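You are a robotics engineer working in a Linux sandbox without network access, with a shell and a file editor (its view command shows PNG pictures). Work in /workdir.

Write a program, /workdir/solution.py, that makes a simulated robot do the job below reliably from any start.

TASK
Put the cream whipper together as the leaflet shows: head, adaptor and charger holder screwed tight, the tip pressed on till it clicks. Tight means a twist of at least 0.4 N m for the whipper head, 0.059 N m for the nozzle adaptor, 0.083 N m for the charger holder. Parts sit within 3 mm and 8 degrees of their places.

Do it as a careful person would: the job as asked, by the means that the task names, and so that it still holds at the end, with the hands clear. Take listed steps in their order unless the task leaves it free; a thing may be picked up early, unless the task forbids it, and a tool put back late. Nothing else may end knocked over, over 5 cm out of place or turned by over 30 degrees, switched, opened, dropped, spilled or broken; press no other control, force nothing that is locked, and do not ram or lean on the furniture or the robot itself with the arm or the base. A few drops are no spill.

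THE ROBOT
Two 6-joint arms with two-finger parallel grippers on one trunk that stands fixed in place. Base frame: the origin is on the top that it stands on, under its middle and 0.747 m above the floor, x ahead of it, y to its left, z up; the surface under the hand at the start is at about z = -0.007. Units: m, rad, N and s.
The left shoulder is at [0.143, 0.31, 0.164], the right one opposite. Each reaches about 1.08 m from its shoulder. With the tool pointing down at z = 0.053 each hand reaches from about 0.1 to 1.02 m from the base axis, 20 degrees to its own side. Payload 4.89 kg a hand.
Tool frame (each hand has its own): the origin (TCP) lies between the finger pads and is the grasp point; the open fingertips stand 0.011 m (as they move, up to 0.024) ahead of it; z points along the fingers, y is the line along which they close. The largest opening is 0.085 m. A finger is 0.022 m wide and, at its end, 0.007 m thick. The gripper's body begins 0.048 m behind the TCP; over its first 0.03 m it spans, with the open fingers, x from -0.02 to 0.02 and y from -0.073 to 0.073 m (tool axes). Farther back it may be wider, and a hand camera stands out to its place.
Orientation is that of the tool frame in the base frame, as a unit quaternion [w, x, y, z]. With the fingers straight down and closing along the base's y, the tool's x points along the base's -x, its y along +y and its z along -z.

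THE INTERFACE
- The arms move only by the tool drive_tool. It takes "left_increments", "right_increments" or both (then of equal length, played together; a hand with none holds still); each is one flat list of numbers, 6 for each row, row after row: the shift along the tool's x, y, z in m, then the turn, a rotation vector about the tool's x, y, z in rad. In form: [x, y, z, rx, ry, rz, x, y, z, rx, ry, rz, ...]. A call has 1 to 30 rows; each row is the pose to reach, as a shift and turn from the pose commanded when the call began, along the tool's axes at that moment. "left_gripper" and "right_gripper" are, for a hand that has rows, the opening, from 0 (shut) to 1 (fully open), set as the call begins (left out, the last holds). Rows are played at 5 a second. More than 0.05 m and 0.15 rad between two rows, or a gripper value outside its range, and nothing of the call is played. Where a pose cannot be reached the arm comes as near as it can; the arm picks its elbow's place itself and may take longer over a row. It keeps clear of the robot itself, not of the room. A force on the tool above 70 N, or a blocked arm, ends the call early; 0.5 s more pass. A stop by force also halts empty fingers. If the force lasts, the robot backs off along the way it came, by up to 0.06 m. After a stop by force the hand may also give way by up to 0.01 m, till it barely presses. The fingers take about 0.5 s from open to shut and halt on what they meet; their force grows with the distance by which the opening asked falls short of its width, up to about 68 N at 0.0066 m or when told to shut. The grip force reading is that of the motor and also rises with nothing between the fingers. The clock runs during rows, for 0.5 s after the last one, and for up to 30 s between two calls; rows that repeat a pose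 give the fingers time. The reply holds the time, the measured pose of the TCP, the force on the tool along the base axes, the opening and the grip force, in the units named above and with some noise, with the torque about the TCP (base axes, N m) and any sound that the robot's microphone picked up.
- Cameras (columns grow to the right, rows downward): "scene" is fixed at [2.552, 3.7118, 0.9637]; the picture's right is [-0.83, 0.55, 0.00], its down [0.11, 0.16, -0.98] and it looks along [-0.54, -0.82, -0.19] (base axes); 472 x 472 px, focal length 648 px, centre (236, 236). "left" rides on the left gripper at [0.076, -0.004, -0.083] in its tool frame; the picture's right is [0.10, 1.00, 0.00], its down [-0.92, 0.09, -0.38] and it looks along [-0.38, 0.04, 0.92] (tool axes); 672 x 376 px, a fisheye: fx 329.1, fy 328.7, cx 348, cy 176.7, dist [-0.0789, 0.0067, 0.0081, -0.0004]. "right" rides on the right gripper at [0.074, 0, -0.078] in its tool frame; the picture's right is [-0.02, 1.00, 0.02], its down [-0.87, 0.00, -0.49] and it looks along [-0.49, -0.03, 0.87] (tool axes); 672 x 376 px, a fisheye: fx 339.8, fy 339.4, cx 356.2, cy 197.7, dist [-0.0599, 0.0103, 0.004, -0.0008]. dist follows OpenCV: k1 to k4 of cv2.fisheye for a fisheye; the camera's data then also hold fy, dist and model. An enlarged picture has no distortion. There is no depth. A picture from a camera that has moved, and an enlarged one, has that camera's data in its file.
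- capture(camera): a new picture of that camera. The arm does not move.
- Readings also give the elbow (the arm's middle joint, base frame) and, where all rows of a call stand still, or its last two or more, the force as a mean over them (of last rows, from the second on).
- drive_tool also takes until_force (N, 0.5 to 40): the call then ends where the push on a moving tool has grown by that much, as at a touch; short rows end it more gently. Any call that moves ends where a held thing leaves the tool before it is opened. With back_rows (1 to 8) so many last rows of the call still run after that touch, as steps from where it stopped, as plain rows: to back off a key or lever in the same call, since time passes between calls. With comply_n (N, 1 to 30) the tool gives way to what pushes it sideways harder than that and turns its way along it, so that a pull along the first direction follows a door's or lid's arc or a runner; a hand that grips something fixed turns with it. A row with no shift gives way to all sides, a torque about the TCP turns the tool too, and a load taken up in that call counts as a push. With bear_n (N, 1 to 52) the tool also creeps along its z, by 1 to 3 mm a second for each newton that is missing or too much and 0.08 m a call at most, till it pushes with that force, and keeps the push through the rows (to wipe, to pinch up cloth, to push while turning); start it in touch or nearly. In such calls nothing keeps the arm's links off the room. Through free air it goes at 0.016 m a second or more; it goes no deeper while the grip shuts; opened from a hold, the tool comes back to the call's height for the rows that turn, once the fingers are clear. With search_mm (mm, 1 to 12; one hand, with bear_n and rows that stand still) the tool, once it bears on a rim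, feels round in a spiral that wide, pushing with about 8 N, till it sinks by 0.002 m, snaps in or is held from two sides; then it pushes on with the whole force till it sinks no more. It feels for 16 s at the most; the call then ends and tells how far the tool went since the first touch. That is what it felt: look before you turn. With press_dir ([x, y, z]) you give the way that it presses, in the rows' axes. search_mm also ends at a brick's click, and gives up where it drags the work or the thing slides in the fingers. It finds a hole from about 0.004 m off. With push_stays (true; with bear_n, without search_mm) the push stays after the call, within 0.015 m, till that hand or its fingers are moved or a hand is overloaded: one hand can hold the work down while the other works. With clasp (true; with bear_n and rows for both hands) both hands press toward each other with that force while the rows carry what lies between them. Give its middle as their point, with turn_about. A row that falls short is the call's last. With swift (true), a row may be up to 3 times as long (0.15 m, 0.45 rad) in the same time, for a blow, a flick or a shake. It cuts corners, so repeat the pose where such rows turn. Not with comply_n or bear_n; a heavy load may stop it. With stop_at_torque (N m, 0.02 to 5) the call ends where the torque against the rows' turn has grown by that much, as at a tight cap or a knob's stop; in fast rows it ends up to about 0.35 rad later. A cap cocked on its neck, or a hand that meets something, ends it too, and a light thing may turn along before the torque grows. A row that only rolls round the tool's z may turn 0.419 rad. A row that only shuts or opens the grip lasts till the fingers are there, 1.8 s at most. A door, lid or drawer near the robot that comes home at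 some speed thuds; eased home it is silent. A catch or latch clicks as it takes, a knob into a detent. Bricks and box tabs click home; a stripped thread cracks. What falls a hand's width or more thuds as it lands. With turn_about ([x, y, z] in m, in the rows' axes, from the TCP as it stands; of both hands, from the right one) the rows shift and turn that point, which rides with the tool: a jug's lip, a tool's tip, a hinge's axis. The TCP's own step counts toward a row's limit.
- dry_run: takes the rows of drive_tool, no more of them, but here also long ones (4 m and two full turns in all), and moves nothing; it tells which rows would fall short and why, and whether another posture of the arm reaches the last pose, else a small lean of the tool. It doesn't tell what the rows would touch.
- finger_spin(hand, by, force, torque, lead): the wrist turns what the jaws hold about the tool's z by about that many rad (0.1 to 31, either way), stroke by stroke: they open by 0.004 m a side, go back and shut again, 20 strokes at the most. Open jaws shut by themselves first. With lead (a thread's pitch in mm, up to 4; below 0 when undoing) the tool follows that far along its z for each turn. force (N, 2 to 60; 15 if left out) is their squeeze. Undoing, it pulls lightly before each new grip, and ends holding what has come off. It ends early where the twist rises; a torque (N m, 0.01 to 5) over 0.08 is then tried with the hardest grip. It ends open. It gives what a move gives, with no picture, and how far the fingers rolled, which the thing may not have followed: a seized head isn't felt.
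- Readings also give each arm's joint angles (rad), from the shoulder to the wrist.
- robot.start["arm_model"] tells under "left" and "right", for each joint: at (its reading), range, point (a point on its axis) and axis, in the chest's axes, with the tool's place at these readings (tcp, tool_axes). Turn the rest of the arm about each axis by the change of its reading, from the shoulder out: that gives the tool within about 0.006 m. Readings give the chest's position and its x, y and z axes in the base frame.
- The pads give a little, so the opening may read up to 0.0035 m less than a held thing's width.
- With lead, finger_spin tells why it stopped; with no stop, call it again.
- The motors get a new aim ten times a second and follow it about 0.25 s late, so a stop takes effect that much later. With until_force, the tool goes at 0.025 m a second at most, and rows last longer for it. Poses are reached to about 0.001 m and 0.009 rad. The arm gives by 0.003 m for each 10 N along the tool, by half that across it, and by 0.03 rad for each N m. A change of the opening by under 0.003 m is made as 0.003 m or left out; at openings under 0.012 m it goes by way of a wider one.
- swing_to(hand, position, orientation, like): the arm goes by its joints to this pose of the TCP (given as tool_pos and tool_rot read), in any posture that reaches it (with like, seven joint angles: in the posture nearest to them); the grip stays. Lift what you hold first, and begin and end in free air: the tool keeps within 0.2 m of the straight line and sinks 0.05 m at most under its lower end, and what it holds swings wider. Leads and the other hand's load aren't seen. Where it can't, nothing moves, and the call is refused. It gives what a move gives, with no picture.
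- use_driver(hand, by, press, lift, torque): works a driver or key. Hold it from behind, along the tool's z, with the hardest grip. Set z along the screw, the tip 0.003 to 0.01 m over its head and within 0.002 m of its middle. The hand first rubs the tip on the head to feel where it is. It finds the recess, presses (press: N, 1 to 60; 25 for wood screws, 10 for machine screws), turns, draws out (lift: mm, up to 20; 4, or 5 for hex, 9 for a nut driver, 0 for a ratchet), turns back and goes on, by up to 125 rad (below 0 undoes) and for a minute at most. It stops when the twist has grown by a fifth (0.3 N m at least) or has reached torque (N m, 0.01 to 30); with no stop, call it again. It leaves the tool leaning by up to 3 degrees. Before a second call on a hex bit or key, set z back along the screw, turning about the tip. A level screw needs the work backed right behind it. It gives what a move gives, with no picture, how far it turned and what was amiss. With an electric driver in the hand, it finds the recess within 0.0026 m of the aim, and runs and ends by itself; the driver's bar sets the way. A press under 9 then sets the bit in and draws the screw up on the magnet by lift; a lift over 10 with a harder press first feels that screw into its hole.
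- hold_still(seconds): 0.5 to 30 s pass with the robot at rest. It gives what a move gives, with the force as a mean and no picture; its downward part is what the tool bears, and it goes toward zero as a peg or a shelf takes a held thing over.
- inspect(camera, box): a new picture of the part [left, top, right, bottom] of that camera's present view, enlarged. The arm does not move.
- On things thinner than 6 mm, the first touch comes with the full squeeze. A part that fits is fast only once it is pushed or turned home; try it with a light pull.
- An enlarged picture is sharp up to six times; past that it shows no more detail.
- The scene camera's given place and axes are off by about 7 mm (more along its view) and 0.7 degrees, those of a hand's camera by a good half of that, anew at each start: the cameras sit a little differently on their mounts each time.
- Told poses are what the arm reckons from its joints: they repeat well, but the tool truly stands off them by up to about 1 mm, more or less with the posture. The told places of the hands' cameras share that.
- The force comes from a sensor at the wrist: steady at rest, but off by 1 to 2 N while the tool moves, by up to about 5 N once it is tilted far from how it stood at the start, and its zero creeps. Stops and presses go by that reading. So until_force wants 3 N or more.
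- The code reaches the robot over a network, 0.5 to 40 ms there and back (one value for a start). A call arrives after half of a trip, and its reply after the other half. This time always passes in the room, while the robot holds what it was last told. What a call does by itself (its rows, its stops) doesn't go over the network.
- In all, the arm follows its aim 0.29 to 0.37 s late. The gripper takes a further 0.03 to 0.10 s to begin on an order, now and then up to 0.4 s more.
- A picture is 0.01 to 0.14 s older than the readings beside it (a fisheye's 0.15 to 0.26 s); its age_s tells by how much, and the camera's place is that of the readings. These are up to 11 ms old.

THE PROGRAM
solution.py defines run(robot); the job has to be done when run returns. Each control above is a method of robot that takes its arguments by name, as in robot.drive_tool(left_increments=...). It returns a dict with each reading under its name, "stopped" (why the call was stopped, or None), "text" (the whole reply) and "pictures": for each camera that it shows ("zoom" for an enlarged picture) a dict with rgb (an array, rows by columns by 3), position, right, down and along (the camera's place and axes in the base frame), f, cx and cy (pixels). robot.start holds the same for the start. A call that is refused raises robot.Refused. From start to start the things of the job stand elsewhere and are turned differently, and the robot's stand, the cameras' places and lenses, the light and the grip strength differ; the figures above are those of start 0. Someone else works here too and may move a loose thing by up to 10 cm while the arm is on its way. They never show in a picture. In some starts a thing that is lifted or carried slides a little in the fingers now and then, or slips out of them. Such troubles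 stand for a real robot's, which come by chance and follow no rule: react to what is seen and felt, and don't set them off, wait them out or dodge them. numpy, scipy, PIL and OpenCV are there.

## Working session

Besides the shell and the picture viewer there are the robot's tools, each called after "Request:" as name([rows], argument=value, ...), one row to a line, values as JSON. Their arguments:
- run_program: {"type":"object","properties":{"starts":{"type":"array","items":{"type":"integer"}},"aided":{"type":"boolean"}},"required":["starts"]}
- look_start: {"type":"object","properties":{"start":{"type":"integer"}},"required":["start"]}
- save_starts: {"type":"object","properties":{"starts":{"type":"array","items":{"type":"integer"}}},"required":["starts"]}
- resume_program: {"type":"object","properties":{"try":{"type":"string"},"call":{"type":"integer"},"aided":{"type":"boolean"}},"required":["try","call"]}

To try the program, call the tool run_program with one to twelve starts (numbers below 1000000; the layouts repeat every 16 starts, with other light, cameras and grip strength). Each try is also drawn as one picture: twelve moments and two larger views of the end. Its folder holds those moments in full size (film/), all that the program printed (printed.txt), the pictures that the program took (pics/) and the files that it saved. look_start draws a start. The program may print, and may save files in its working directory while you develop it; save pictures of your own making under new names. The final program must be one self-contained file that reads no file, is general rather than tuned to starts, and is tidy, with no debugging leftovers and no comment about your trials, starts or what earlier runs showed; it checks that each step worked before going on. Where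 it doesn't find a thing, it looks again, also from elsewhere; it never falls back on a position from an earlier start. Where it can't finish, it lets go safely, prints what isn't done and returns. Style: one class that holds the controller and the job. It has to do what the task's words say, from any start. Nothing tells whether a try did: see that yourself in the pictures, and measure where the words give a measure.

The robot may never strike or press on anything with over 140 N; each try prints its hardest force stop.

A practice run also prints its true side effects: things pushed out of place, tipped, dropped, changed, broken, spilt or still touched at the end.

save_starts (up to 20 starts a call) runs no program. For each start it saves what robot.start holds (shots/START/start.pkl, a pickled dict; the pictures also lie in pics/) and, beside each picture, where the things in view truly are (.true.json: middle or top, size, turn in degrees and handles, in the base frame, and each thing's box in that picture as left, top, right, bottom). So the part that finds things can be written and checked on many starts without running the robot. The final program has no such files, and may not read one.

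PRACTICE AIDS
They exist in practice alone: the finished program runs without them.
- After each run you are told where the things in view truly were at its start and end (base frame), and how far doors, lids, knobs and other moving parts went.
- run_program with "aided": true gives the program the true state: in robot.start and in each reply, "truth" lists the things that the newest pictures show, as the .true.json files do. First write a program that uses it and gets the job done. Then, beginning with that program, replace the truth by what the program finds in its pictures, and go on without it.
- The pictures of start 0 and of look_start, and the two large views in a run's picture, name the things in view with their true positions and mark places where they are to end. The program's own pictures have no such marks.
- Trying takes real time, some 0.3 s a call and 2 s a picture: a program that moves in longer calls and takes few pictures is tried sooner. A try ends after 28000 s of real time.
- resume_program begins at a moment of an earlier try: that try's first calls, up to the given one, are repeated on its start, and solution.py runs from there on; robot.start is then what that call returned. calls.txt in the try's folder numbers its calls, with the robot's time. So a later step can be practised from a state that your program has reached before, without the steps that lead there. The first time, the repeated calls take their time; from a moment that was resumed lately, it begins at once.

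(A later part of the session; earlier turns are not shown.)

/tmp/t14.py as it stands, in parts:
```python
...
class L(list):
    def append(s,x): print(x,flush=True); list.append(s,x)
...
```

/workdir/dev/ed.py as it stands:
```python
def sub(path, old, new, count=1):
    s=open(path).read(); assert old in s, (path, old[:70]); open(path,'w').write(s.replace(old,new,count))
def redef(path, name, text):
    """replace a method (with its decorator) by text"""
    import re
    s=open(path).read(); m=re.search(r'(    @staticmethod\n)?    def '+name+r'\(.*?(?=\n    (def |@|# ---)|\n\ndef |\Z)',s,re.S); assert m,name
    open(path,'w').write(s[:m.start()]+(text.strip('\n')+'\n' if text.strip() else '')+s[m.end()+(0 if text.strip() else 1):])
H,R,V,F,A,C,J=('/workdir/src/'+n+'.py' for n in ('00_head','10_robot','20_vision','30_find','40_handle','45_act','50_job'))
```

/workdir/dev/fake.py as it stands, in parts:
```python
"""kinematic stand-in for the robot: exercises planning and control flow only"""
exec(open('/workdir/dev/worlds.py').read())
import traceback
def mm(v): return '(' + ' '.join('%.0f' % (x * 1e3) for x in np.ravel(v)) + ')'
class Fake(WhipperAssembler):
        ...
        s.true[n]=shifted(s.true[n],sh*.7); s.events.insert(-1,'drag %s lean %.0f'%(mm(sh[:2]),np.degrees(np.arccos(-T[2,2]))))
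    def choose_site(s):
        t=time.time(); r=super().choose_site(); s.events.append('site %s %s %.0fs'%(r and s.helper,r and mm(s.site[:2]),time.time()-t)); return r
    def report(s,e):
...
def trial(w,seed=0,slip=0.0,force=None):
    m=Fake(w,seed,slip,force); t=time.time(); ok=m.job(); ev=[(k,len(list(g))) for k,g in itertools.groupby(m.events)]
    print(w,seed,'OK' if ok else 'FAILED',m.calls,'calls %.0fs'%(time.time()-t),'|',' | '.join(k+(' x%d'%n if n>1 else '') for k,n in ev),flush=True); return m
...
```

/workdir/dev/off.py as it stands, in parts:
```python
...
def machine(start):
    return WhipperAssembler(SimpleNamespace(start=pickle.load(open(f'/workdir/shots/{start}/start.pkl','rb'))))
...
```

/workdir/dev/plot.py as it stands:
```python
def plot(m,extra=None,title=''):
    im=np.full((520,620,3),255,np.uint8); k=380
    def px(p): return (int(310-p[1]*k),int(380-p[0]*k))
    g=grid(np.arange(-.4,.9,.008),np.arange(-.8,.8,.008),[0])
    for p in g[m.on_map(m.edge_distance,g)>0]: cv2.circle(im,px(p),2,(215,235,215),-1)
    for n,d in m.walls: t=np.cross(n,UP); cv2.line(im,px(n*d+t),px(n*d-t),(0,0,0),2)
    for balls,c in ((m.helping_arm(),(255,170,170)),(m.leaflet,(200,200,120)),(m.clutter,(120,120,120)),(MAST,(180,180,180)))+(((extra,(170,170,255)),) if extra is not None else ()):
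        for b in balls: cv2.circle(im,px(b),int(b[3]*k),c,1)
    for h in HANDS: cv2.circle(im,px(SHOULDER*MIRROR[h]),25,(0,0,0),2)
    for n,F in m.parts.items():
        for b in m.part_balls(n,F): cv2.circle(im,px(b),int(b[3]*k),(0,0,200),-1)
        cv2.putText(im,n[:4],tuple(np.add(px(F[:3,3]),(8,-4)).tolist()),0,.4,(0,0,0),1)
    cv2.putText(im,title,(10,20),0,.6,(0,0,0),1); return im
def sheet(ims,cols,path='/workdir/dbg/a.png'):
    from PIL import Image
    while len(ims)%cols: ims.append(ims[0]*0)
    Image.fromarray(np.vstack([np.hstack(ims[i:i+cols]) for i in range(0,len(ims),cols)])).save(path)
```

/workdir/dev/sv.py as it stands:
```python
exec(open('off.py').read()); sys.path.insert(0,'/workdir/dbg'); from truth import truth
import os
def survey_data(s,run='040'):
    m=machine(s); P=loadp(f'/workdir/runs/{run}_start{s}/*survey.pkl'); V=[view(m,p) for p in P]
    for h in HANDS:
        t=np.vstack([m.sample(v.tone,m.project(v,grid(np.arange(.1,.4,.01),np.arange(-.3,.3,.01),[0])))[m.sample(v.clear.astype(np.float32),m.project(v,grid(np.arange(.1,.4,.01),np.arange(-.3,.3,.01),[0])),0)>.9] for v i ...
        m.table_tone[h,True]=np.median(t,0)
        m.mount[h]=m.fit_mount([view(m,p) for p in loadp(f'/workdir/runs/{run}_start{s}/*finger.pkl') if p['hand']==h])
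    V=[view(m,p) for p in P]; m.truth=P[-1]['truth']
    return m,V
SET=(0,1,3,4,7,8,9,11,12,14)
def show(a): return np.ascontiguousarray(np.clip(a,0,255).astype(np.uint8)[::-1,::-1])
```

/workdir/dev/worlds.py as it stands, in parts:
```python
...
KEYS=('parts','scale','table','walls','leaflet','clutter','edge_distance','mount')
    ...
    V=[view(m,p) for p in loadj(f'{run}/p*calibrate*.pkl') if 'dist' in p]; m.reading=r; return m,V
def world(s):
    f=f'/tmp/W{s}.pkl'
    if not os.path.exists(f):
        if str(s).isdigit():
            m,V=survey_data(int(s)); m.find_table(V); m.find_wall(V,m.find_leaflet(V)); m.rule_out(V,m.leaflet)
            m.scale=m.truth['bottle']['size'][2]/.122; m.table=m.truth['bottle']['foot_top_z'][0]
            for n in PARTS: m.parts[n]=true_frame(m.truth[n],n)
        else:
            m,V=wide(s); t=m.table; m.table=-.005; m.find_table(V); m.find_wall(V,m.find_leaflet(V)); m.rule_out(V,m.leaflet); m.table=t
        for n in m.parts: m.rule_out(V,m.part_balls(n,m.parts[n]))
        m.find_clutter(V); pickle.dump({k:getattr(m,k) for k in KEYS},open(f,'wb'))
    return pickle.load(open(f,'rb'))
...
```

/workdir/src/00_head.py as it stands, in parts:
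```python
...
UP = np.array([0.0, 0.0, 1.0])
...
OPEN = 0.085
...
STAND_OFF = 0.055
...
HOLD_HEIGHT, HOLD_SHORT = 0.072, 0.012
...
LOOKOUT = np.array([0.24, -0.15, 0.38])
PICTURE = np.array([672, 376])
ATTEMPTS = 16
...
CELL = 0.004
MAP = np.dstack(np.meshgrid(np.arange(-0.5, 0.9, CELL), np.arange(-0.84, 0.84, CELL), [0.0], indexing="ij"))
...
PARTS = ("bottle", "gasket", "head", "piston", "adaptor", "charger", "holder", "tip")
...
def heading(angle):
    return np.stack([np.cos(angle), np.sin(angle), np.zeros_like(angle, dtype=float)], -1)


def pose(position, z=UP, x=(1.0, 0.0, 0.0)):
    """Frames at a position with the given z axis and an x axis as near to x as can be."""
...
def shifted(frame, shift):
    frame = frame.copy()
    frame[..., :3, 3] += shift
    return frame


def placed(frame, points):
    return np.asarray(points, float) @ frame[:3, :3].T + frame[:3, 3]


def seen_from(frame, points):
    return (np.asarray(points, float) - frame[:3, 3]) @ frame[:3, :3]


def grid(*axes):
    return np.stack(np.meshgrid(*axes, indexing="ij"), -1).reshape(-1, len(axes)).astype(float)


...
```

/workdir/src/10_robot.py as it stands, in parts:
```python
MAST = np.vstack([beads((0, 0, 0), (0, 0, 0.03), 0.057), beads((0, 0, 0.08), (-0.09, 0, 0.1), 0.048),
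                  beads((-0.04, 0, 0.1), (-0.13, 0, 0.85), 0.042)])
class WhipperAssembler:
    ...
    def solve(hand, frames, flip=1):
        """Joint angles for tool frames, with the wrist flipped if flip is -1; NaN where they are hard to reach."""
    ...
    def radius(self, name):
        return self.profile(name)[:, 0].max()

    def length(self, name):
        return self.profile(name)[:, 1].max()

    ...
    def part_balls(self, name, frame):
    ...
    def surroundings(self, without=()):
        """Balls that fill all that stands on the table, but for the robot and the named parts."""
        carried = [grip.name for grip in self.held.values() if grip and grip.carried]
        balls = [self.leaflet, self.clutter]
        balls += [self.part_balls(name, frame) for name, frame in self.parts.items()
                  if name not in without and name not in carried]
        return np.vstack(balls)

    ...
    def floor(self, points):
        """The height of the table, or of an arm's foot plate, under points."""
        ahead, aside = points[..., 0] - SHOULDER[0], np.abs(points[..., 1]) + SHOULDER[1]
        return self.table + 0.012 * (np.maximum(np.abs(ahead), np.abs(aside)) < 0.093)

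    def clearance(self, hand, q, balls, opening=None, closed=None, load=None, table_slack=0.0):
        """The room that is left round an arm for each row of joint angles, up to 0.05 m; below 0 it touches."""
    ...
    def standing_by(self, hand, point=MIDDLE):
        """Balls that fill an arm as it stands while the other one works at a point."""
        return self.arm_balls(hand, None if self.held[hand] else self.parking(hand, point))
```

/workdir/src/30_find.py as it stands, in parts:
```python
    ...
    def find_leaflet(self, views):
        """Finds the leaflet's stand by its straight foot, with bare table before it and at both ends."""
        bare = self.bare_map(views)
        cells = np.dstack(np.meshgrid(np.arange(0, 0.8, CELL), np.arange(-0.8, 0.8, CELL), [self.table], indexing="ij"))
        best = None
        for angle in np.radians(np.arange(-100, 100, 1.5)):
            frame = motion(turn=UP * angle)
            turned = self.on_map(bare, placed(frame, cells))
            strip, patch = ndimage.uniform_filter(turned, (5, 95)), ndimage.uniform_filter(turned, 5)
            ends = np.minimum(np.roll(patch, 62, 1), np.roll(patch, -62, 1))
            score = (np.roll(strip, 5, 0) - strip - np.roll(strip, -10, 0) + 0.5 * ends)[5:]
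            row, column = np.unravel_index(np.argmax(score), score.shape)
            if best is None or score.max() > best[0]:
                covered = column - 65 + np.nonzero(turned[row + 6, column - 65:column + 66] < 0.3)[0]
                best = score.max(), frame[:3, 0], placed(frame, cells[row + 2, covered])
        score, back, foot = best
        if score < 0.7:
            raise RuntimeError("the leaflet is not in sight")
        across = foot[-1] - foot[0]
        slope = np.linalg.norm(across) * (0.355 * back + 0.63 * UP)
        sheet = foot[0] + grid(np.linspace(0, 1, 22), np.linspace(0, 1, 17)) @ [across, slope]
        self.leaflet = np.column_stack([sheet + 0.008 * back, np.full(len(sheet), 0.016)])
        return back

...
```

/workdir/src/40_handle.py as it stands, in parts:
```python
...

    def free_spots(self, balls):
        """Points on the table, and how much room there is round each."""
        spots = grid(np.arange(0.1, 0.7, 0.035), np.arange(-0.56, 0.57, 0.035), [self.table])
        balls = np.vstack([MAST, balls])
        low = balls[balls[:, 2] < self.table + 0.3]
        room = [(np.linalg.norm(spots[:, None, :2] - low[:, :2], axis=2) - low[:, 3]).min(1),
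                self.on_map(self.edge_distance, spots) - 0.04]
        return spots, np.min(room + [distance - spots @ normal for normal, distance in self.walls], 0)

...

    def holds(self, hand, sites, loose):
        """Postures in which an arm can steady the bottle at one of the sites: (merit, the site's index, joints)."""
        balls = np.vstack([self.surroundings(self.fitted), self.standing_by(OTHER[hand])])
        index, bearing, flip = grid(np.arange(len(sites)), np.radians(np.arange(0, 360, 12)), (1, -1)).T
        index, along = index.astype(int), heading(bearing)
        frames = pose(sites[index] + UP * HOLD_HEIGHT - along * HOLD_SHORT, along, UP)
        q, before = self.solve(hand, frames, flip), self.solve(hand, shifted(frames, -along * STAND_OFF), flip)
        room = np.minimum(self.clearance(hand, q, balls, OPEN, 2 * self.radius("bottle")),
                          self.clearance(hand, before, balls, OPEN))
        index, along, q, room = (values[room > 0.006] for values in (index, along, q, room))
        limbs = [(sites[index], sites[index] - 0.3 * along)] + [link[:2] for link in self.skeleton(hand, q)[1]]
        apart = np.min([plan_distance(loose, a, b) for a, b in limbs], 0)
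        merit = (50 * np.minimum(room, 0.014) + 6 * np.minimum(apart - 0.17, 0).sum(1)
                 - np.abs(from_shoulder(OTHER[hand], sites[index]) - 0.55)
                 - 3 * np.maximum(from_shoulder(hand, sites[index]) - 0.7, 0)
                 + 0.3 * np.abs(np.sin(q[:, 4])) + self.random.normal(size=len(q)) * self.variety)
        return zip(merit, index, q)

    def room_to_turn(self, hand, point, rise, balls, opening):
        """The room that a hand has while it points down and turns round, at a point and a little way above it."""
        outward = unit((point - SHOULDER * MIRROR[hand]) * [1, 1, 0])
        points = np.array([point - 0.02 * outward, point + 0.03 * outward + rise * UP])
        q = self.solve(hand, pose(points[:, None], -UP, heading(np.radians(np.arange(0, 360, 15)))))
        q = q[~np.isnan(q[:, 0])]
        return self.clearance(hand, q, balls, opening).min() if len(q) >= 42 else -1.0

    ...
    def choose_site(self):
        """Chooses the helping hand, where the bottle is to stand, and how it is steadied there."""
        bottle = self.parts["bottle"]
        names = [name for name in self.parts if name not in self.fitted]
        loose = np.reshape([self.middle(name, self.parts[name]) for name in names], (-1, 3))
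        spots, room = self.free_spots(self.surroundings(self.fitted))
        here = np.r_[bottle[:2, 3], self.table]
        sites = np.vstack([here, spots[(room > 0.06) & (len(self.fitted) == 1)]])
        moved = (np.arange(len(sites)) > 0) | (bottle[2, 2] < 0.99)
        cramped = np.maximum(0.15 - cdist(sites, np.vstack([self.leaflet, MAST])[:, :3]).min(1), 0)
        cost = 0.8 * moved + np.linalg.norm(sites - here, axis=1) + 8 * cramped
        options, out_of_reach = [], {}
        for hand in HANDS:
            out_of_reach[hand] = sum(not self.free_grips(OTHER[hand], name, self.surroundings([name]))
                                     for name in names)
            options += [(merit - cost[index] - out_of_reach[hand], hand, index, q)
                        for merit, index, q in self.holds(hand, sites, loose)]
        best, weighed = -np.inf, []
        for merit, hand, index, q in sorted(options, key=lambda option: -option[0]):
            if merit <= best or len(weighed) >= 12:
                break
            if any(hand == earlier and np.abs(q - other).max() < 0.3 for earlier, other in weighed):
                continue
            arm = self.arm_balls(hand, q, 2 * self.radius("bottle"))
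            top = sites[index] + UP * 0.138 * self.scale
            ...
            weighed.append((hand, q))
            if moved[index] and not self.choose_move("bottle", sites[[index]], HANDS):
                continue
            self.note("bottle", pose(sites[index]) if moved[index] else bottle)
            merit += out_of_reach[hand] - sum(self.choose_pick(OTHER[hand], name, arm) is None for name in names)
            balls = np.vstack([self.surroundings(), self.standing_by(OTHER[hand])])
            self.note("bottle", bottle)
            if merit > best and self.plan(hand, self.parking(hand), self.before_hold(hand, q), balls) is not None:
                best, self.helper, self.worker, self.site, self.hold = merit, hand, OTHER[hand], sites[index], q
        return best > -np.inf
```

View /tmp/a.png

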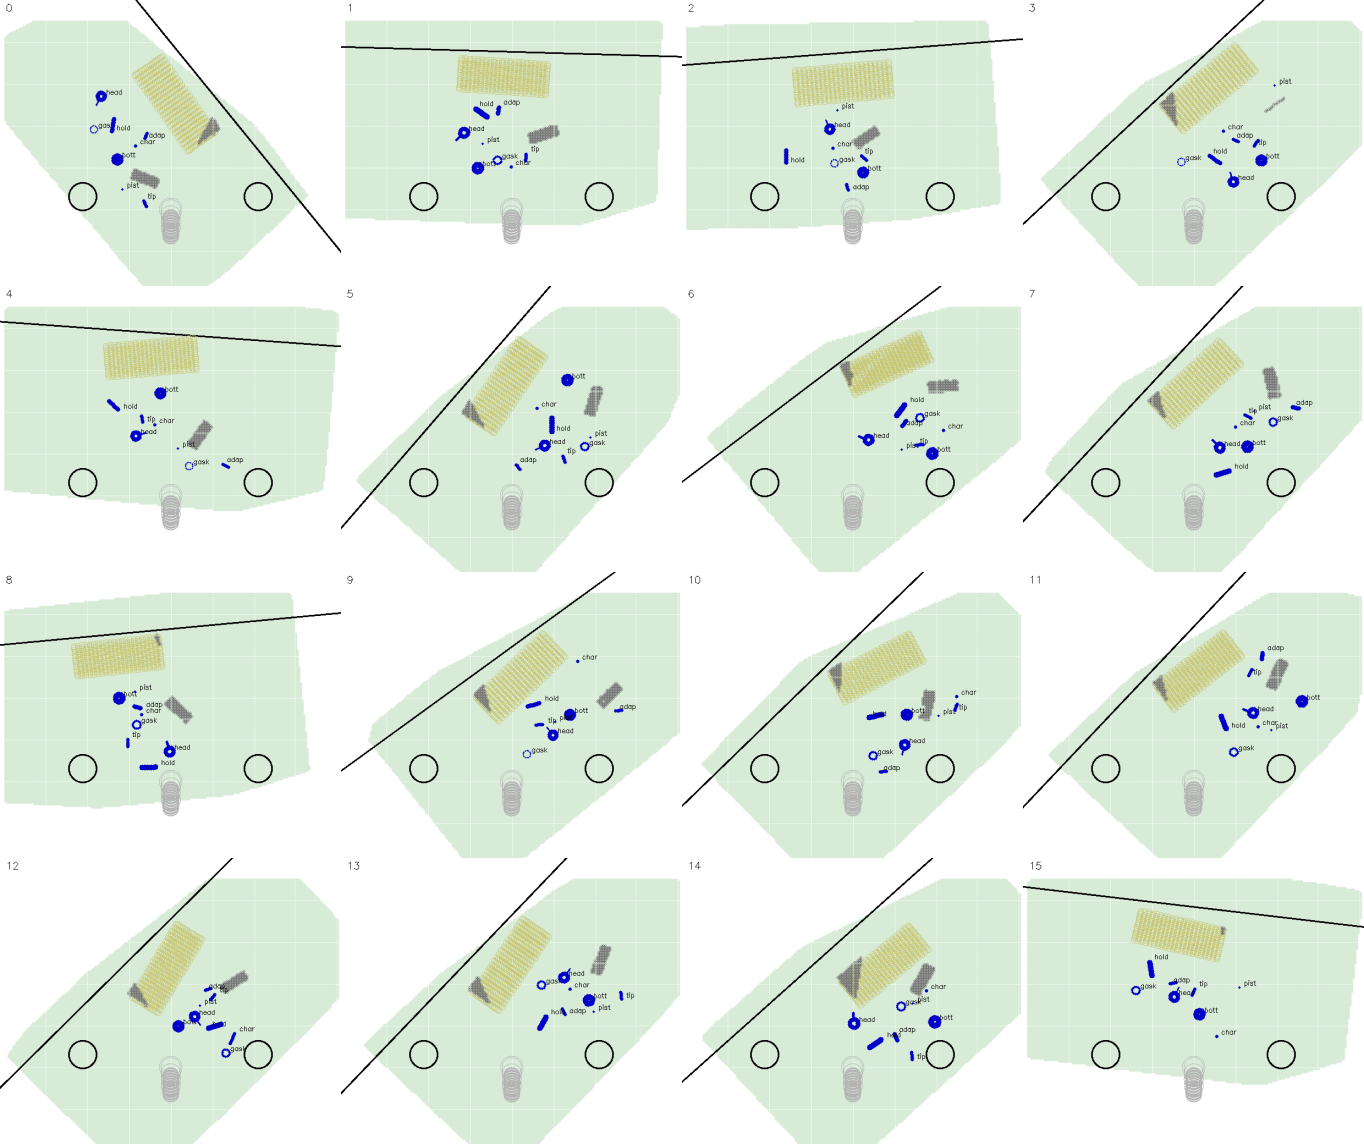

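```bash
cd /workdir/dev; python3 - <<'E'
exec(open('ed.py').read())
sub('worlds.py','''def world(s):
    f=f'/tmp/W{s}.pkl'
''','''def random_world(seed):
    r=np.random.default_rng(seed); m=machine(0); m.__dict__.update(world('14')); m.scale=r.uniform(.95,1.1); m.table=r.uniform(-.01,0); sg=r.choice([-1,1])
    roomy=seed>=1000
    a,d=(r.uniform(-.15,.15),r.uniform(.71,.78)) if roomy else (sg*np.radians(r.uniform(35,54)),r.uniform(.475,.54))
    F=pose(UP*m.table,UP,heading(a)); m.walls=[(heading(a),d)]; loc=seen_from(F,MAP)
    m.edge_distance=ndimage.distance_transform_edt((loc[...,0]>d-.84)&(loc[...,0]<d+.05)&(np.abs(loc[...,1])<.9)&(np.abs(MAP[...,1])<.82))*CELL
    yaw=r.normal()*.15; W=r.uniform(.39,.45); side=r.uniform(-.2,.2) if roomy else -sg*r.uniform(.32,.5)
    c=placed(F,(d-.19-.15*abs(yaw)-.1*r.random()**2,side,0)); back=heading(a+yaw); across=heading(a+yaw+np.pi/2)*W
    sh=c-across/2+grid(np.linspace(0,1,22),np.linspace(0,1,17))@[across,W*(.36*back+.63*UP)]; m.leaflet=np.insert(sh,3,.016,axis=1)
    under=c-across/2+grid(np.linspace(0,1,22),np.linspace(0,1,10))@[across,W*.46*back]; m.clutter=np.insert(under+UP*.01,3,.007,axis=1); m.parts={}
    def spot(): return placed(F,(r.uniform(d-.65,d-.25),side+r.uniform(-.28,.28),0))
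    def free(b,gap):
        o=np.vstack([MAST,m.surroundings()]); return (cdist(b[:,:2],o[:,:2])-b[:,3:]-o[:,3]).min()>gap and all((m.floor(b[:,:3]+x)==m.table).all() for x in grid([-.02,.02],[-.02,.02],[0]))
    while True:
        b=np.insert(placed(pose(spot(),UP,heading(r.uniform(0,7))),grid(np.arange(-.064,.065,.008),np.arange(-.024,.025,.008),[.01])),3,.007,axis=1)
        if free(b,.03): m.clutter=np.vstack([m.clutter,b]); break
    for n in PARTS:
        while True:
            h=heading(r.uniform(0,7)); f=pose(spot()+UP*m.radius(n)-h*m.length(n)/2,h,UP) if n in('adaptor','holder','tip') or (n=='charger' and r.random()<.1) else pose(spot(),UP,h)
            if free(m.part_balls(n,f),.028): m.parts[n]=f; break
    return {k:getattr(m,k) for k in KEYS}
def world(s):
    if str(s)[0]=='r': return random_world(int(s[1:]))
    f=f'/tmp/W{s}.pkl'
''')
sub(F,'0.355 * back','0.36 * back')
E
cat > t18.py <<'E'
import sys; A=list(map(int,sys.argv[1:])); sys.argv=sys.argv[:1]
exec(open('/workdir/dev/fake.py').read())
for i in range(*A):
    m=Fake('r%d'%i); m.choose_site(); print(i,m.events[-1][5:],end=' | ',flush=True)
E
export OMP_NUM_THREADS=1 OPENBLAS_NUM_THREADS=1; (timeout 500 python3 t18.py 0 80 2 > /tmp/f0.txt 2>&1 & timeout 500 python3 t18.py 1 80 2 > /tmp/f1.txt 2>&1; wait); cat /tmp/f0.txt /tmp/f1.txt
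```

```text
0 right (205 -35) 8s | 2 left (310 70) 15s | 4 left (240 -35) 18s | 6 left (240 -70) 13s | 8 right (240 -35) 6s | 10 left (240 35) 14s | 12 left (170 -175) 6s | 14 right (205 -35) 6s | 16 left (250 -68) 15s | 18 left (205 35) 6s | 20 left (275 -140) 22s | 22 left (275 70) 10s | 24 right (345 -105) 16s | 26 right (195 57) 5s | 28 left (205 35) 5s | 30 right (345 105) 6s | 32 right (135 105) 6s | 34 right (240 -35) 6s | 36 right (240 -35) 15s | 38 left (415 280) 30s | 40 left (275 -280) 11s | 42 right (205 -35) 5s | 44 left (205 35) 18s | 46 left (275 70) 5s | 48 right (345 -140) 12s | 50 left (204 -61) 5s | 52 right (485 385) 11s | 54 right (450 -280) 8s | 56 right (555 -210) 14s | 58 right (275 -70) 28s | 60 left (470 -104) 5s | 62 left (135 -105) 9s | 64 right (275 -70) 7s | 66 left (205 35) 6s | 68 right (275 -70) 8s | 70 left (275 70) 12s | 72 right (275 35) 16s | 74 left (275 70) 14s | 76 right (205 -35) 14s | 78 right (275 105) 17s | 1 right (323 42) 26s | 3 right (135 105) 6s | 5 left (450 210) 13s | 7 left (240 35) 6s | 9 right (205 70) 6s | 11 left (205 -105) 9s | 13 right (138 119) 5s | 15 right (205 -35) 12s | 17 right (257 29) 5s | 19 right (205 -35) 5s | 21 right (170 175) 6s | 23 False False 4s | 25 right (275 -70) 10s | 27 left (460 -243) 16s | 29 right (240 -35) 6s | 31 left (415 -385) 14s | 33 left (275 70) 6s | 35 left (205 35) 10s | 37 right (205 140) 26s | 39 left (275 -105) 22s | 41 left (485 -315) 26s | 43 left (275 -70) 17s | 45 left (205 -70) 6s | 47 right (310 -70) 6s | 49 right (275 -70) 15s | 51 right (205 -35) 17s | 53 left (205 35) 5s | 55 right (345 -140) 20s | 57 left (205 35) 7s | 59 left (205 -175) 6s | 61 right (334 142) 18s | 63 left (240 -35) 10s | 65 right (229 146) 15s | 67 right (205 -35) 5s | 69 left (135 -105) 10s | 71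 left (205 -70) 25s | 73 left (380 245) 28s | 75 left (205 35) 6s | 77 left (170 -175) 13s | 79 right (415 -280) 9s | 
```

```bash
cd /workdir/dev; rm /tmp/W14.pkl /tmp/W067_start110.pkl; cat > t19.py <<'E'
import sys; W=sys.argv[1:]; sys.argv=sys.argv[:1]
exec(open('/workdir/dev/fake.py').read())
for w in W:
    m=Fake(w,9); hand='left'; print(w,m.walls)
    sites=grid(np.arange(.17,.33,.015),np.arange(.02,.16,.015),[m.table]); S=m.surroundings(m.fitted)
    rm=(cdist(sites[:,:2],S[:,:2])-S[:,3]).min(1)
    balls=np.vstack([S,m.standing_by('right')])
    for p,r in zip(sites,rm):
        if r<.045: continue
        bearing,flip=grid(np.radians(np.arange(0,360,4)),(1,-1)).T; along=heading(bearing)
        fr=pose(p+UP*HOLD_HEIGHT-along*HOLD_SHORT,along,UP); q,b=m.solve(hand,fr,flip),m.solve(hand,shifted(fr,-along*STAND_OFF),flip)
        c1,c2=m.clearance(hand,q,balls,OPEN,.06),m.clearance(hand,b,balls,OPEN); i=np.argmax(np.minimum(c1,c2))
        top=p+UP*.138*m.scale; r1=m.room_to_turn('right',top,.15,S,OPEN)
        if min(c1[i],c2[i])>0 and r1>-.005: print(mm(p[:2]),'room %.0f turn %.0f hold %.0f %.0f'%(r*1e3,r1*1e3,c1[i]*1e3,c2[i]*1e3),np.degrees(bearing[i]).round(),q[i].round(2),b[i].round(2))
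E
export OMP_NUM_THREADS=1; timeout 500 python3 t19.py 14 067_start110 085_start174
```

```text
14 [(array([0.7456, 0.6664, 0.    ]), np.float64(0.492))]
(185 65) room 46 turn 50 hold 15 7 324.0 [ 1.29  0.4   2.72  1.54 -2.24 -0.  ] [ 1.52  0.4   2.74  1.56 -2.46 -0.  ]
(185 80) room 60 turn 50 hold 13 6 324.0 [ 1.27  0.4   2.76  1.59 -2.21 -0.  ] [ 1.51  0.4   2.78  1.61 -2.46 -0.  ]
(200 80) room 57 turn 50 hold 15 0 328.0 [ 1.26  0.4   2.72  1.55 -2.28 -0.  ] [ 1.5   0.4   2.74  1.56 -2.51 -0.  ]
(200 95) room 72 turn 50 hold 10 0 328.0 [ 1.24  0.4   2.77  1.6  -2.25 -0.  ] [ 1.5   0.4   2.78  1.6  -2.51 -0.  ]
(215 80) room 58 turn 50 hold 15 11 328.0 [ 1.18  0.4   2.74  1.56 -2.19 -0.  ] [ 1.41  0.4   2.76  1.59 -2.42 -0.  ]
(230 65) room 46 turn 47 hold 15 15 328.0 [ 1.14  0.4   2.7   1.53 -2.15 -0.  ] [ 1.34  0.4   2.74  1.57 -2.35 -0.  ]
(230 80) room 60 turn 47 hold 15 4 332.0 [ 1.18  0.4   2.7   1.52 -2.26 -0.  ] [ 1.4   0.4   2.72  1.54 -2.49 -0.  ]
(230 95) room 75 turn 50 hold 15 5 332.0 [ 1.15  0.4   2.74  1.57 -2.23 -0.  ] [ 1.39  0.4   2.76  1.59 -2.47 -0.  ]
(245 65) room 52 turn 33 hold 15 12 332.0 [ 1.14  0.4   2.66  1.49 -2.22 -0.  ] [ 1.34  0.4   2.69  1.52 -2.42 -0.  ]
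(245 80) room 65 turn 34 hold 15 14 332.0 [ 1.11  0.4   2.71  1.53 -2.19 -0.  ] [ 1.32  0.4   2.74  1.56 -2.4  -0.  ]
(245 110) room 93 turn 41 hold 15 0 336.0 [ 1.11  0.4   2.74  1.57 -2.26 -0.  ] [ 1.36  0.4   2.76  1.58 -2.51 -0.  ]
(260 50) room 47 turn 20 hold 10 15 328.0 [ 1.03  0.4   2.67  1.5  -2.05 -0.  ] [ 1.19  0.4   2.73  1.56 -2.2  -0.  ]
(260 65) room 60 turn 20 hold 15 15 332.0 [ 1.07  0.4   2.67  1.5  -2.16 -0.  ] [ 1.26  0.4   2.71  1.54 -2.34 -0.  ]
(260 80) room 72 turn 21 hold 15 14 332.0 [ 1.03  0.4   2.71  1.54 -2.12 -0.  ] [ 1.23  0.4   2.76  1.58 -2.31 -0.  ]
(260 95) room 85 turn 25 hold 15 9 336.0 [ 1.07  0.4   2.71  1.53 -2.23 -0.  ] [ 1.29  0.4   2.73  1.56 -2.45 -0.  ]
(260 110) room 99 turn 28 hold 15 6 336.0 [ 1.03  0.4   2.75  1.58 -2.18 -0.  ] [ 1.27  0.4   2.78  1.61 -2.42 -0.  ]
(275 50) room 49 turn 8 hold 13 15 328.0 [ 0.97  0.4   2.67  1.5  -1.98 -0.  ] [ 1.11  0.4   2.75  1.57 -2.12 -0.  ]
(275 65) room 64 turn 9 hold 15 15 332.0 [ 1.01  0.4   2.67  1.5  -2.09 -0.  ] [ 1.18  0.4   2.73  1.55 -2.26 -0.  ]
(275 80) room 79 turn 8 hold 15 15 336.0 [ 1.04  0.4   2.66  1.5  -2.2  -0.  ] [ 1.24  0.4   2.7   1.53 -2.39 -0.  ]
(275 95) room 93 turn 12 hold 15 15 336.0 [ 1.    0.4   2.71  1.54 -2.15 -0.  ] [ 1.21  0.4   2.75  1.58 -2.36 -0.  ]
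(275 110) room 106 turn 15 hold 15 4 340.0 [ 1.04  0.4   2.7   1.53 -2.26 -0.  ] [ 1.26  0.4   2.73  1.55 -2.48 -0.  ]
(275 125) room 119 turn 20 hold 15 7 340.0 [ 0.99  0.4   2.75  1.58 -2.21 -0.  ] [ 1.23  0.4   2.77  1.6  -2.46 -0.  ]
(290 95) room 93 turn -2 hold 15 12 336.0 [ 0.93  0.4   2.71  1.54 -2.08 -0.  ] [ 1.12  0.4   2.76  1.59 -2.27 -0.  ]
(290 110) room 104 turn 2 hold 15 14 340.0 [ 0.97  0.4   2.71  1.54 -2.19 -0.  ] [ 1.18  0.4   2.74  1.57 -2.4  -0.  ]
(290 140) room 128 turn 16 hold 15 3 344.0 [ 0.95  0.4   2.75  1.58 -2.24 -0.  ] [ 1.2   0.4   2.76  1.59 -2.49 -0.  ]
(305 125) room 106 turn -3 hold 15 10 344.0 [ 0.93  0.4   2.7   1.53 -2.22 -0.  ] [ 1.15  0.4   2.73  1.56 -2.44 -0.  ]
(305 140) room 118 turn 4 hold 15 6 344.0 [ 0.88  0.4   2.75  1.58 -2.17 -0.  ] [ 1.11  0.4   2.78  1.61 -2.4  -0.  ]
(320 155) room 120 turn 4 hold 15 10 348.0 [ 0.84  0.4   2.74  1.57 -2.2  -0.  ] [ 1.07  0.4   2.77  1.59 -2.43 -0.  ]
067_start110 [(array([0.7389, 0.6738, 0.    ]), np.float64(0.492))]
(185 65) room 46 turn 50 hold 15 6 324.0 [ 1.29  0.4   2.72  1.54 -2.24 -0.  ] [ 1.52  0.4   2.74  1.57 -2.46 -0.  ]
(185 80) room 60 turn 50 hold 13 6 324.0 [ 1.27  0.4   2.76  1.59 -2.21 -0.  ] [ 1.51  0.4   2.78  1.61 -2.46 -0.  ]
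(215 80) room 57 turn 50 hold 15 10 328.0 [ 1.18  0.4   2.74  1.57 -2.19 -0.  ] [ 1.41  0.4   2.76  1.59 -2.42 -0.  ]
(230 65) room 45 turn 45 hold 15 15 328.0 [ 1.14  0.4   2.7   1.53 -2.15 -0.  ] [ 1.34  0.4   2.74  1.57 -2.35 -0.  ]
(230 80) room 60 turn 45 hold 15 3 332.0 [ 1.18  0.4   2.7   1.53 -2.26 -0.  ] [ 1.4   0.4   2.72  1.55 -2.49 -0.  ]
(230 95) room 74 turn 47 hold 15 4 332.0 [ 1.15  0.4   2.74  1.57 -2.23 -0.  ] [ 1.39  0.4   2.76  1.59 -2.47 -0.  ]
(245 65) room 51 turn 32 hold 15 12 328.0 [ 1.06  0.4   2.71  1.54 -2.07 -0.  ] [ 1.25  0.4   2.76  1.59 -2.26 -0.  ]
(245 80) room 64 turn 32 hold 15 13 332.0 [ 1.11  0.4   2.71  1.53 -2.19 -0.  ] [ 1.32  0.4   2.74  1.57 -2.4  -0.  ]
(260 50) room 47 turn 17 hold 10 15 328.0 [ 1.03  0.4   2.67  1.5  -2.05 -0.  ] [ 1.19  0.4   2.73  1.56 -2.2  -0.  ]
(260 65) room 59 turn 19 hold 15 15 332.0 [ 1.07  0.4   2.67  1.5  -2.16 -0.  ] [ 1.26  0.4   2.71  1.54 -2.34 -0.  ]
(260 80) room 72 turn 19 hold 15 14 332.0 [ 1.03  0.4   2.71  1.54 -2.12 -0.  ] [ 1.23  0.4   2.76  1.59 -2.31 -0.  ]
(260 95) room 85 turn 21 hold 15 8 336.0 [ 1.07  0.4   2.71  1.53 -2.23 -0.  ] [ 1.29  0.4   2.73  1.56 -2.45 -0.  ]
(260 110) room 98 turn 26 hold 15 6 336.0 [ 1.03  0.4   2.75  1.58 -2.18 -0.  ] [ 1.27  0.4   2.78  1.61 -2.42 -0.  ]
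(275 50) room 49 turn 5 hold 12 15 328.0 [ 0.97  0.4   2.67  1.5  -1.98 -0.  ] [ 1.11  0.4   2.75  1.57 -2.12 -0.  ]
(275 65) room 64 turn 6 hold 15 15 332.0 [ 1.01  0.4   2.67  1.5  -2.09 -0.  ] [ 1.18  0.4   2.73  1.55 -2.26 -0.  ]
(275 80) room 79 turn 6 hold 15 15 336.0 [ 1.04  0.4   2.66  1.5  -2.2  -0.  ] [ 1.24  0.4   2.7   1.53 -2.39 -0.  ]
(275 95) room 92 turn 8 hold 15 15 336.0 [ 1.    0.4   2.71  1.54 -2.15 -0.  ] [ 1.21  0.4   2.75  1.58 -2.36 -0.  ]
(275 110) room 105 turn 14 hold 15 3 340.0 [ 1.04  0.4   2.7   1.53 -2.26 -0.  ] [ 1.26  0.4   2.73  1.55 -2.48 -0.  ]
(275 125) room 118 turn 18 hold 15 6 340.0 [ 0.99  0.4   2.75  1.58 -2.21 -0.  ] [ 1.23  0.4   2.77  1.6  -2.46 -0.  ]
(290 95) room 93 turn -4 hold 15 12 336.0 [ 0.93  0.4   2.71  1.54 -2.08 -0.  ] [ 1.12  0.4   2.76  1.59 -2.27 -0.  ]
(290 110) room 105 turn -0 hold 15 13 340.0 [ 0.97  0.4   2.71  1.54 -2.19 -0.  ] [ 1.18  0.4   2.74  1.57 -2.4  -0.  ]
(290 140) room 128 turn 14 hold 15 2 344.0 [ 0.95  0.4   2.75  1.58 -2.24 -0.  ] [ 1.2   0.4   2.76  1.59 -2.49 -0.  ]
(305 140) room 118 turn 2 hold 15 6 344.0 [ 0.88  0.4   2.75  1.58 -2.17 -0.  ] [ 1.11  0.4   2.78  1.61 -2.4  -0.  ]
(320 155) room 120 turn 0 hold 15 9 348.0 [ 0.84  0.4   2.74  1.57 -2.2  -0.  ] [ 1.07  0.4   2.77  1.6  -2.43 -0.  ]
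085_start174 [(array([0.7414, 0.671 , 0.    ]), np.float64(0.492))]
(185 80) room 59 turn 50 hold 13 6 324.0 [ 1.27  0.4   2.76  1.59 -2.21 -0.  ] [ 1.51  0.4   2.78  1.61 -2.46 -0.  ]
(215 80) room 56 turn 50 hold 15 10 328.0 [ 1.18  0.4   2.74  1.57 -2.19 -0.  ] [ 1.41  0.4   2.76  1.59 -2.42 -0.  ]
(230 80) room 58 turn 47 hold 15 3 332.0 [ 1.18  0.4   2.7   1.53 -2.26 -0.  ] [ 1.4   0.4   2.72  1.55 -2.49 -0.  ]
(230 95) room 73 turn 47 hold 15 4 332.0 [ 1.15  0.4   2.74  1.57 -2.23 -0.  ] [ 1.39  0.4   2.76  1.59 -2.47 -0.  ]
(245 65) room 50 turn 31 hold 15 12 328.0 [ 1.06  0.4   2.71  1.54 -2.07 -0.  ] [ 1.25  0.4   2.76  1.59 -2.26 -0.  ]
(245 80) room 63 turn 33 hold 15 13 332.0 [ 1.11  0.4   2.71  1.54 -2.19 -0.  ] [ 1.32  0.4   2.74  1.57 -2.4  -0.  ]
(260 50) room 46 turn 18 hold 9 15 328.0 [ 1.03  0.41  2.67  1.5  -2.05 -0.  ] [ 1.19  0.4   2.73  1.56 -2.2  -0.  ]
(260 65) room 58 turn 19 hold 15 15 332.0 [ 1.07  0.41  2.67  1.5  -2.16 -0.  ] [ 1.26  0.4   2.71  1.54 -2.34 -0.  ]
(260 80) room 70 turn 20 hold 15 14 332.0 [ 1.03  0.4   2.71  1.54 -2.12 -0.  ] [ 1.23  0.4   2.76  1.59 -2.31 -0.  ]
(260 95) room 83 turn 21 hold 15 8 336.0 [ 1.07  0.4   2.71  1.54 -2.23 -0.  ] [ 1.29  0.4   2.73  1.56 -2.45 -0.  ]
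(260 110) room 97 turn 27 hold 15 6 336.0 [ 1.03  0.4   2.75  1.58 -2.18 -0.  ] [ 1.27  0.4   2.78  1.61 -2.42 -0.  ]
(275 50) room 48 turn 7 hold 11 15 328.0 [ 0.97  0.41  2.67  1.51 -1.98 -0.  ] [ 1.11  0.4   2.75  1.58 -2.12 -0.  ]
(275 65) room 62 turn 6 hold 15 15 332.0 [ 1.01  0.41  2.67  1.5  -2.09 -0.  ] [ 1.18  0.4   2.73  1.56 -2.26 -0.  ]
(275 80) room 77 turn 8 hold 15 15 336.0 [ 1.04  0.41  2.66  1.5  -2.2  -0.  ] [ 1.24  0.4   2.7   1.54 -2.39 -0.  ]
(275 95) room 91 turn 8 hold 15 15 336.0 [ 1.    0.4   2.71  1.54 -2.15 -0.  ] [ 1.21  0.4   2.75  1.58 -2.36 -0.  ]
(275 110) room 104 turn 15 hold 15 3 340.0 [ 1.04  0.4   2.7   1.54 -2.26 -0.  ] [ 1.26  0.4   2.73  1.56 -2.48 -0.  ]
(275 125) room 117 turn 18 hold 15 6 340.0 [ 0.99  0.4   2.75  1.58 -2.21 -0.  ] [ 1.23  0.4   2.77  1.6  -2.46 -0.  ]
(290 110) room 101 turn 1 hold 15 13 340.0 [ 0.97  0.4   2.71  1.54 -2.19 -0.  ] [ 1.18  0.4   2.74  1.57 -2.4  -0.  ]
(290 140) room 123 turn 14 hold 15 2 344.0 [ 0.95  0.4   2.75  1.58 -2.24 -0.  ] [ 1.2   0.4   2.76  1.59 -2.49 -0.  ]
(305 140) room 114 turn 2 hold 15 6 344.0 [ 0.88  0.4   2.75  1.58 -2.17 -0.  ] [ 1.11  0.4   2.78  1.61 -2.4  -0.  ]
(320 155) room 115 turn 0 hold 15 9 348.0 [ 0.84  0.4   2.74  1.57 -2.2  -0.  ] [ 1.07  0.4   2.77  1.6  -2.43 -0.  ]
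```

```bash
cd /workdir/dev; python3 - <<'E'
exec(open('ed.py').read())
sub(A,'''    def free_spots(self, balls):
        """Points on the table, and how much room there is round each."""
        spots = grid(np.arange(0.1, 0.7, 0.035), np.arange(-0.56, 0.57, 0.035), [self.table])
''','''    def free_spots(self, balls, stagger=(0, 0)):
        """Points on the table, and how much room there is round each."""
        spots = grid(np.arange(0.1, 0.7, SPACING), np.arange(-0.56, 0.57, SPACING), [self.table])
        spots[:, :2] += np.multiply(stagger, SPACING)
''')
sub(H,'''PICTURE = ''','''SPACING = 0.035
PICTURE = ''')
sub(A,'''    def holds(self, hand, sites, loose):''','''    def holds(self, hand, sites, loose, stagger):''')
sub(A,'''np.radians(np.arange(0, 360, 12)), (1, -1)).T''','''np.radians(12 * (np.arange(30) + stagger)), (1, -1)).T''')
sub(A,'''        """Chooses the helping hand, where the bottle is to stand, and how it is steadied there."""
''','''        """Chooses the helping hand, where the bottle is to stand, and how it is steadied there."""
        return self.weigh_sites(np.zeros(3)) or any(self.weigh_sites(self.random.random(3)) for _ in range(12))

    def weigh_sites(self, stagger):
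        """Takes the best on a grid of sites and bearings, staggered by parts of its steps; False if none will do."""
''')
sub(A,'''        spots, room = self.free_spots(self.surroundings(self.fitted))
''','''        spots, room = self.free_spots(self.surroundings(self.fitted), stagger[:2])
''')
sub(A,'self.holds(hand, sites, loose)]','self.holds(hand, sites, loose, stagger[2])]')
E
cat > t20.py <<'E'
import sys; W=sys.argv[1:]; sys.argv=sys.argv[:1]
exec(open('/workdir/dev/fake.py').read())
ATTEMPTS=int(os.environ.get('ATT',5))
for w in W:
    w,_,seed=w.partition(':'); trial(w,int(seed or 0),float(os.environ.get('SLIP',0)))
E
cat > two.sh <<'E'
#!/bin/bash
cd /workdir/dev; export OMP_NUM_THREADS=1 OPENBLAS_NUM_THREADS=1; a=(); b=(); i=0
for w in "$@"; do if ((i++%2)); then b+=($w); else a+=($w); fi; done
(timeout ${T:-560} python3 t20.py "${a[@]}" > /tmp/f0.txt 2>&1 & timeout ${T:-560} python3 t20.py "${b[@]}" > /tmp/f1.txt 2>&1; wait)
cat /tmp/f0.txt /tmp/f1.txt | sed 's/relocate<relocate<//g; s/<add\]/]/g; s/067_start//; s/| reloc bottle -> ([^)]*) 1.0//' > /tmp/f.txt
E
chmod +x two.sh; ./two.sh 14 067_start110 085_start174 r23 067_start{98,100,102,104,107} 085_start17{2,3,5}; cut -c1-260 /tmp/f.txt
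```

```text
14 0 OK 674 calls 74s | site left (467 -539) 36s  | reloc gasket -> (625 -455) 1.0 | reloc head -> (695 -455) 1.0 | reloc piston -> (625 -455) 1.0 | reloc adaptor -> (645 -462) -0.0 | reloc adaptor -> (644 -469) 0.0 | reloc charger -> (625 -455) 1.0 | reloc ho
085_start174 0 OK 432 calls 50s | site left (267 84) 37s  | reloc head -> (205 -35) 1.0 | reloc tip -> (117 -22) 0.0
98 0 OK 407 calls 20s | site right (380 -210) 9s  | reloc tip -> (170 0) 1.0
102 0 OK 404 calls 20s | site left (205 35) 8s  | reloc tip -> (329 -92) 0.0
107 0 OK 434 calls 29s | site left (205 35) 13s  | reloc gasket -> (170 -105) 1.0 | reloc tip -> (380 -175) 1.0
085_start173 0 OK 413 calls 16s | site left (240 -70) 5s  | reloc holder -> (450 -258) 0.0
110 0 OK 455 calls 27s | site left (271 74) 11s  | reloc head -> (205 -35) 1.0 | reloc tip -> (157 -138) -0.0 | reloc tip -> (100 -140) 1.0
r23 0 OK 620 calls 37s | site left (166 -187) 10s  | reloc gasket -> (275 -245) 1.0 | reloc head -> (415 350) 1.0 | reloc piston -> (345 385) 1.0 | reloc adaptor -> (345 385) 1.0 | reloc holder -> (345 385) 1.0 | reloc tip -> (360 287) -0.0 | reloc tip -> (345
100 0 OK 373 calls 36s | site left (205 35) 28s 
104 0 OK 398 calls 42s | site right (450 -70) 31s  | reloc adaptor -> (430 118) 0.0
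085_start172 0 OK 408 calls 33s | site left (135 -105) 5s  | reloc gasket -> (520 -245) 1.0
085_start175 0 OK 345 calls 14s | site left (252 -29) 6s
```

```bash
cd /workdir/dev; python3 - <<'E'
exec(open('ed.py').read())
sub(A,'''        return self.weigh_sites(np.zeros(3)) or any(self.weigh_sites(self.random.random(3)) for _ in range(12))

    def weigh_sites(self, stagger):
        """Takes the best on a grid of sites and bearings, staggered by parts of its steps; False if none will do."""
''','''        best = self.weigh_sites(np.zeros(3), -np.inf)
        for good_enough in np.linspace(-3, -6, 14):
            if best < good_enough:
                best = self.weigh_sites(self.random.random(3), best)
        return best > -np.inf

    def weigh_sites(self, stagger, best):
        """Tries to better a merit on a grid of sites and bearings that is staggered by parts of its steps."""
''')
sub(A,'''sites[index], q
        return best > -np.inf''','''sites[index], q
        return best''')
sub('fake.py','''    def choose_site(s):
        t=time.time(); r=super().choose_site(); s.events.append('site %s %s %.0fs'%(r and s.helper,r and mm(s.site[:2]),time.time()-t)); return r''','''    def weigh_sites(s,*a): r=super().weigh_sites(*a); s.merits.append('%.1f'%r); return r
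    def choose_site(s):
        s.merits=[]; t=time.time(); r=super().choose_site(); s.events.append('site %s %s %.0fs [%s]'%(r and s.helper,r and mm(s.site[:2]),time.time()-t,' '.join(k+'*%d'%len(list(g)) for k,g in itertools.groupby(s.merits)))); return r''')
sub('two.sh',"1.0//'","1.0//; s/ -> ([^)]*) [-0-9.]*//g; s/| reloc //g'")
E
./two.sh 14 067_start110 085_start174 r23 067_start{96,98,99,100,101,102,103,104,105,107} 1 088_start186 085_start17{2,3,5} 11 12; cut -c1-260 /tmp/f.txt
```

```text
14 0 OK 462 calls 62s | site left (256 95) 45s [-inf*6 -12.1*1 -4.0*1]  head adaptor tip
085_start174 0 OK 432 calls 50s | site left (267 84) 36s [-inf*6 -3.0*1]  head tip
96 0 OK 378 calls 13s | site right (240 0) 5s [-0.8*1] 
99 0 OK 422 calls 38s | site right (136 -60) 26s [-3.3*1 -2.6*1]  head
101 0 OK 429 calls 23s | site left (275 -35) 8s [-2.3*1]  gasket tip
103 0 OK 408 calls 17s | site left (205 35) 5s [-0.4*1]  tip
105 0 OK 403 calls 17s | site left (205 35) 6s [-1.0*1]  tip
1 0 OK 381 calls 19s | site right (380 0) 12s [-0.9*1] 
085_start172 0 OK 408 calls 32s | site left (135 -105) 6s [-2.0*1]  gasket
085_start175 0 OK 345 calls 13s | site left (252 -29) 6s [0.1*1]
12 0 OK 465 calls 27s | site left (135 -105) 7s [-2.9*1]  gasket charger tip
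110 0 OK 432 calls 30s | site left (259 78) 16s [-inf*1 -3.4*1 -3.0*1]  head tip
r23 0 OK 548 calls 136s | site right (546 346) 91s [-inf*1 -9.5*1 -6.8*1 -9.7*1 -6.8*1 -9.6*2 -6.8*1 -6.7*2 -9.4*1 -9.6*1 -inf*1 -6.8*2]  gasket head | !! the left arm found no free way [go<take<bring] | !! the left arm found no free way [go<set_on<bring] | !!
98 0 OK 407 calls 20s | site right (380 -210) 9s [-0.3*1]  tip
100 0 OK 373 calls 36s | site left (205 35) 28s [-1.3*1] 
102 0 OK 404 calls 20s | site left (205 35) 8s [-0.6*1]  tip
104 0 OK 398 calls 42s | site right (450 -70) 31s [-1.2*1]  adaptor
107 0 OK 434 calls 29s | site left (205 35) 13s [-1.5*1]  gasket tip
088_start186 0 OK 405 calls 23s | site left (205 35) 12s [-1.3*1]  head
085_start173 0 OK 413 calls 16s | site left (240 -70) 5s [-1.0*1]  holder
11 0 OK 406 calls 26s | site left (205 35) 14s [-1.5*1]  gasket
```

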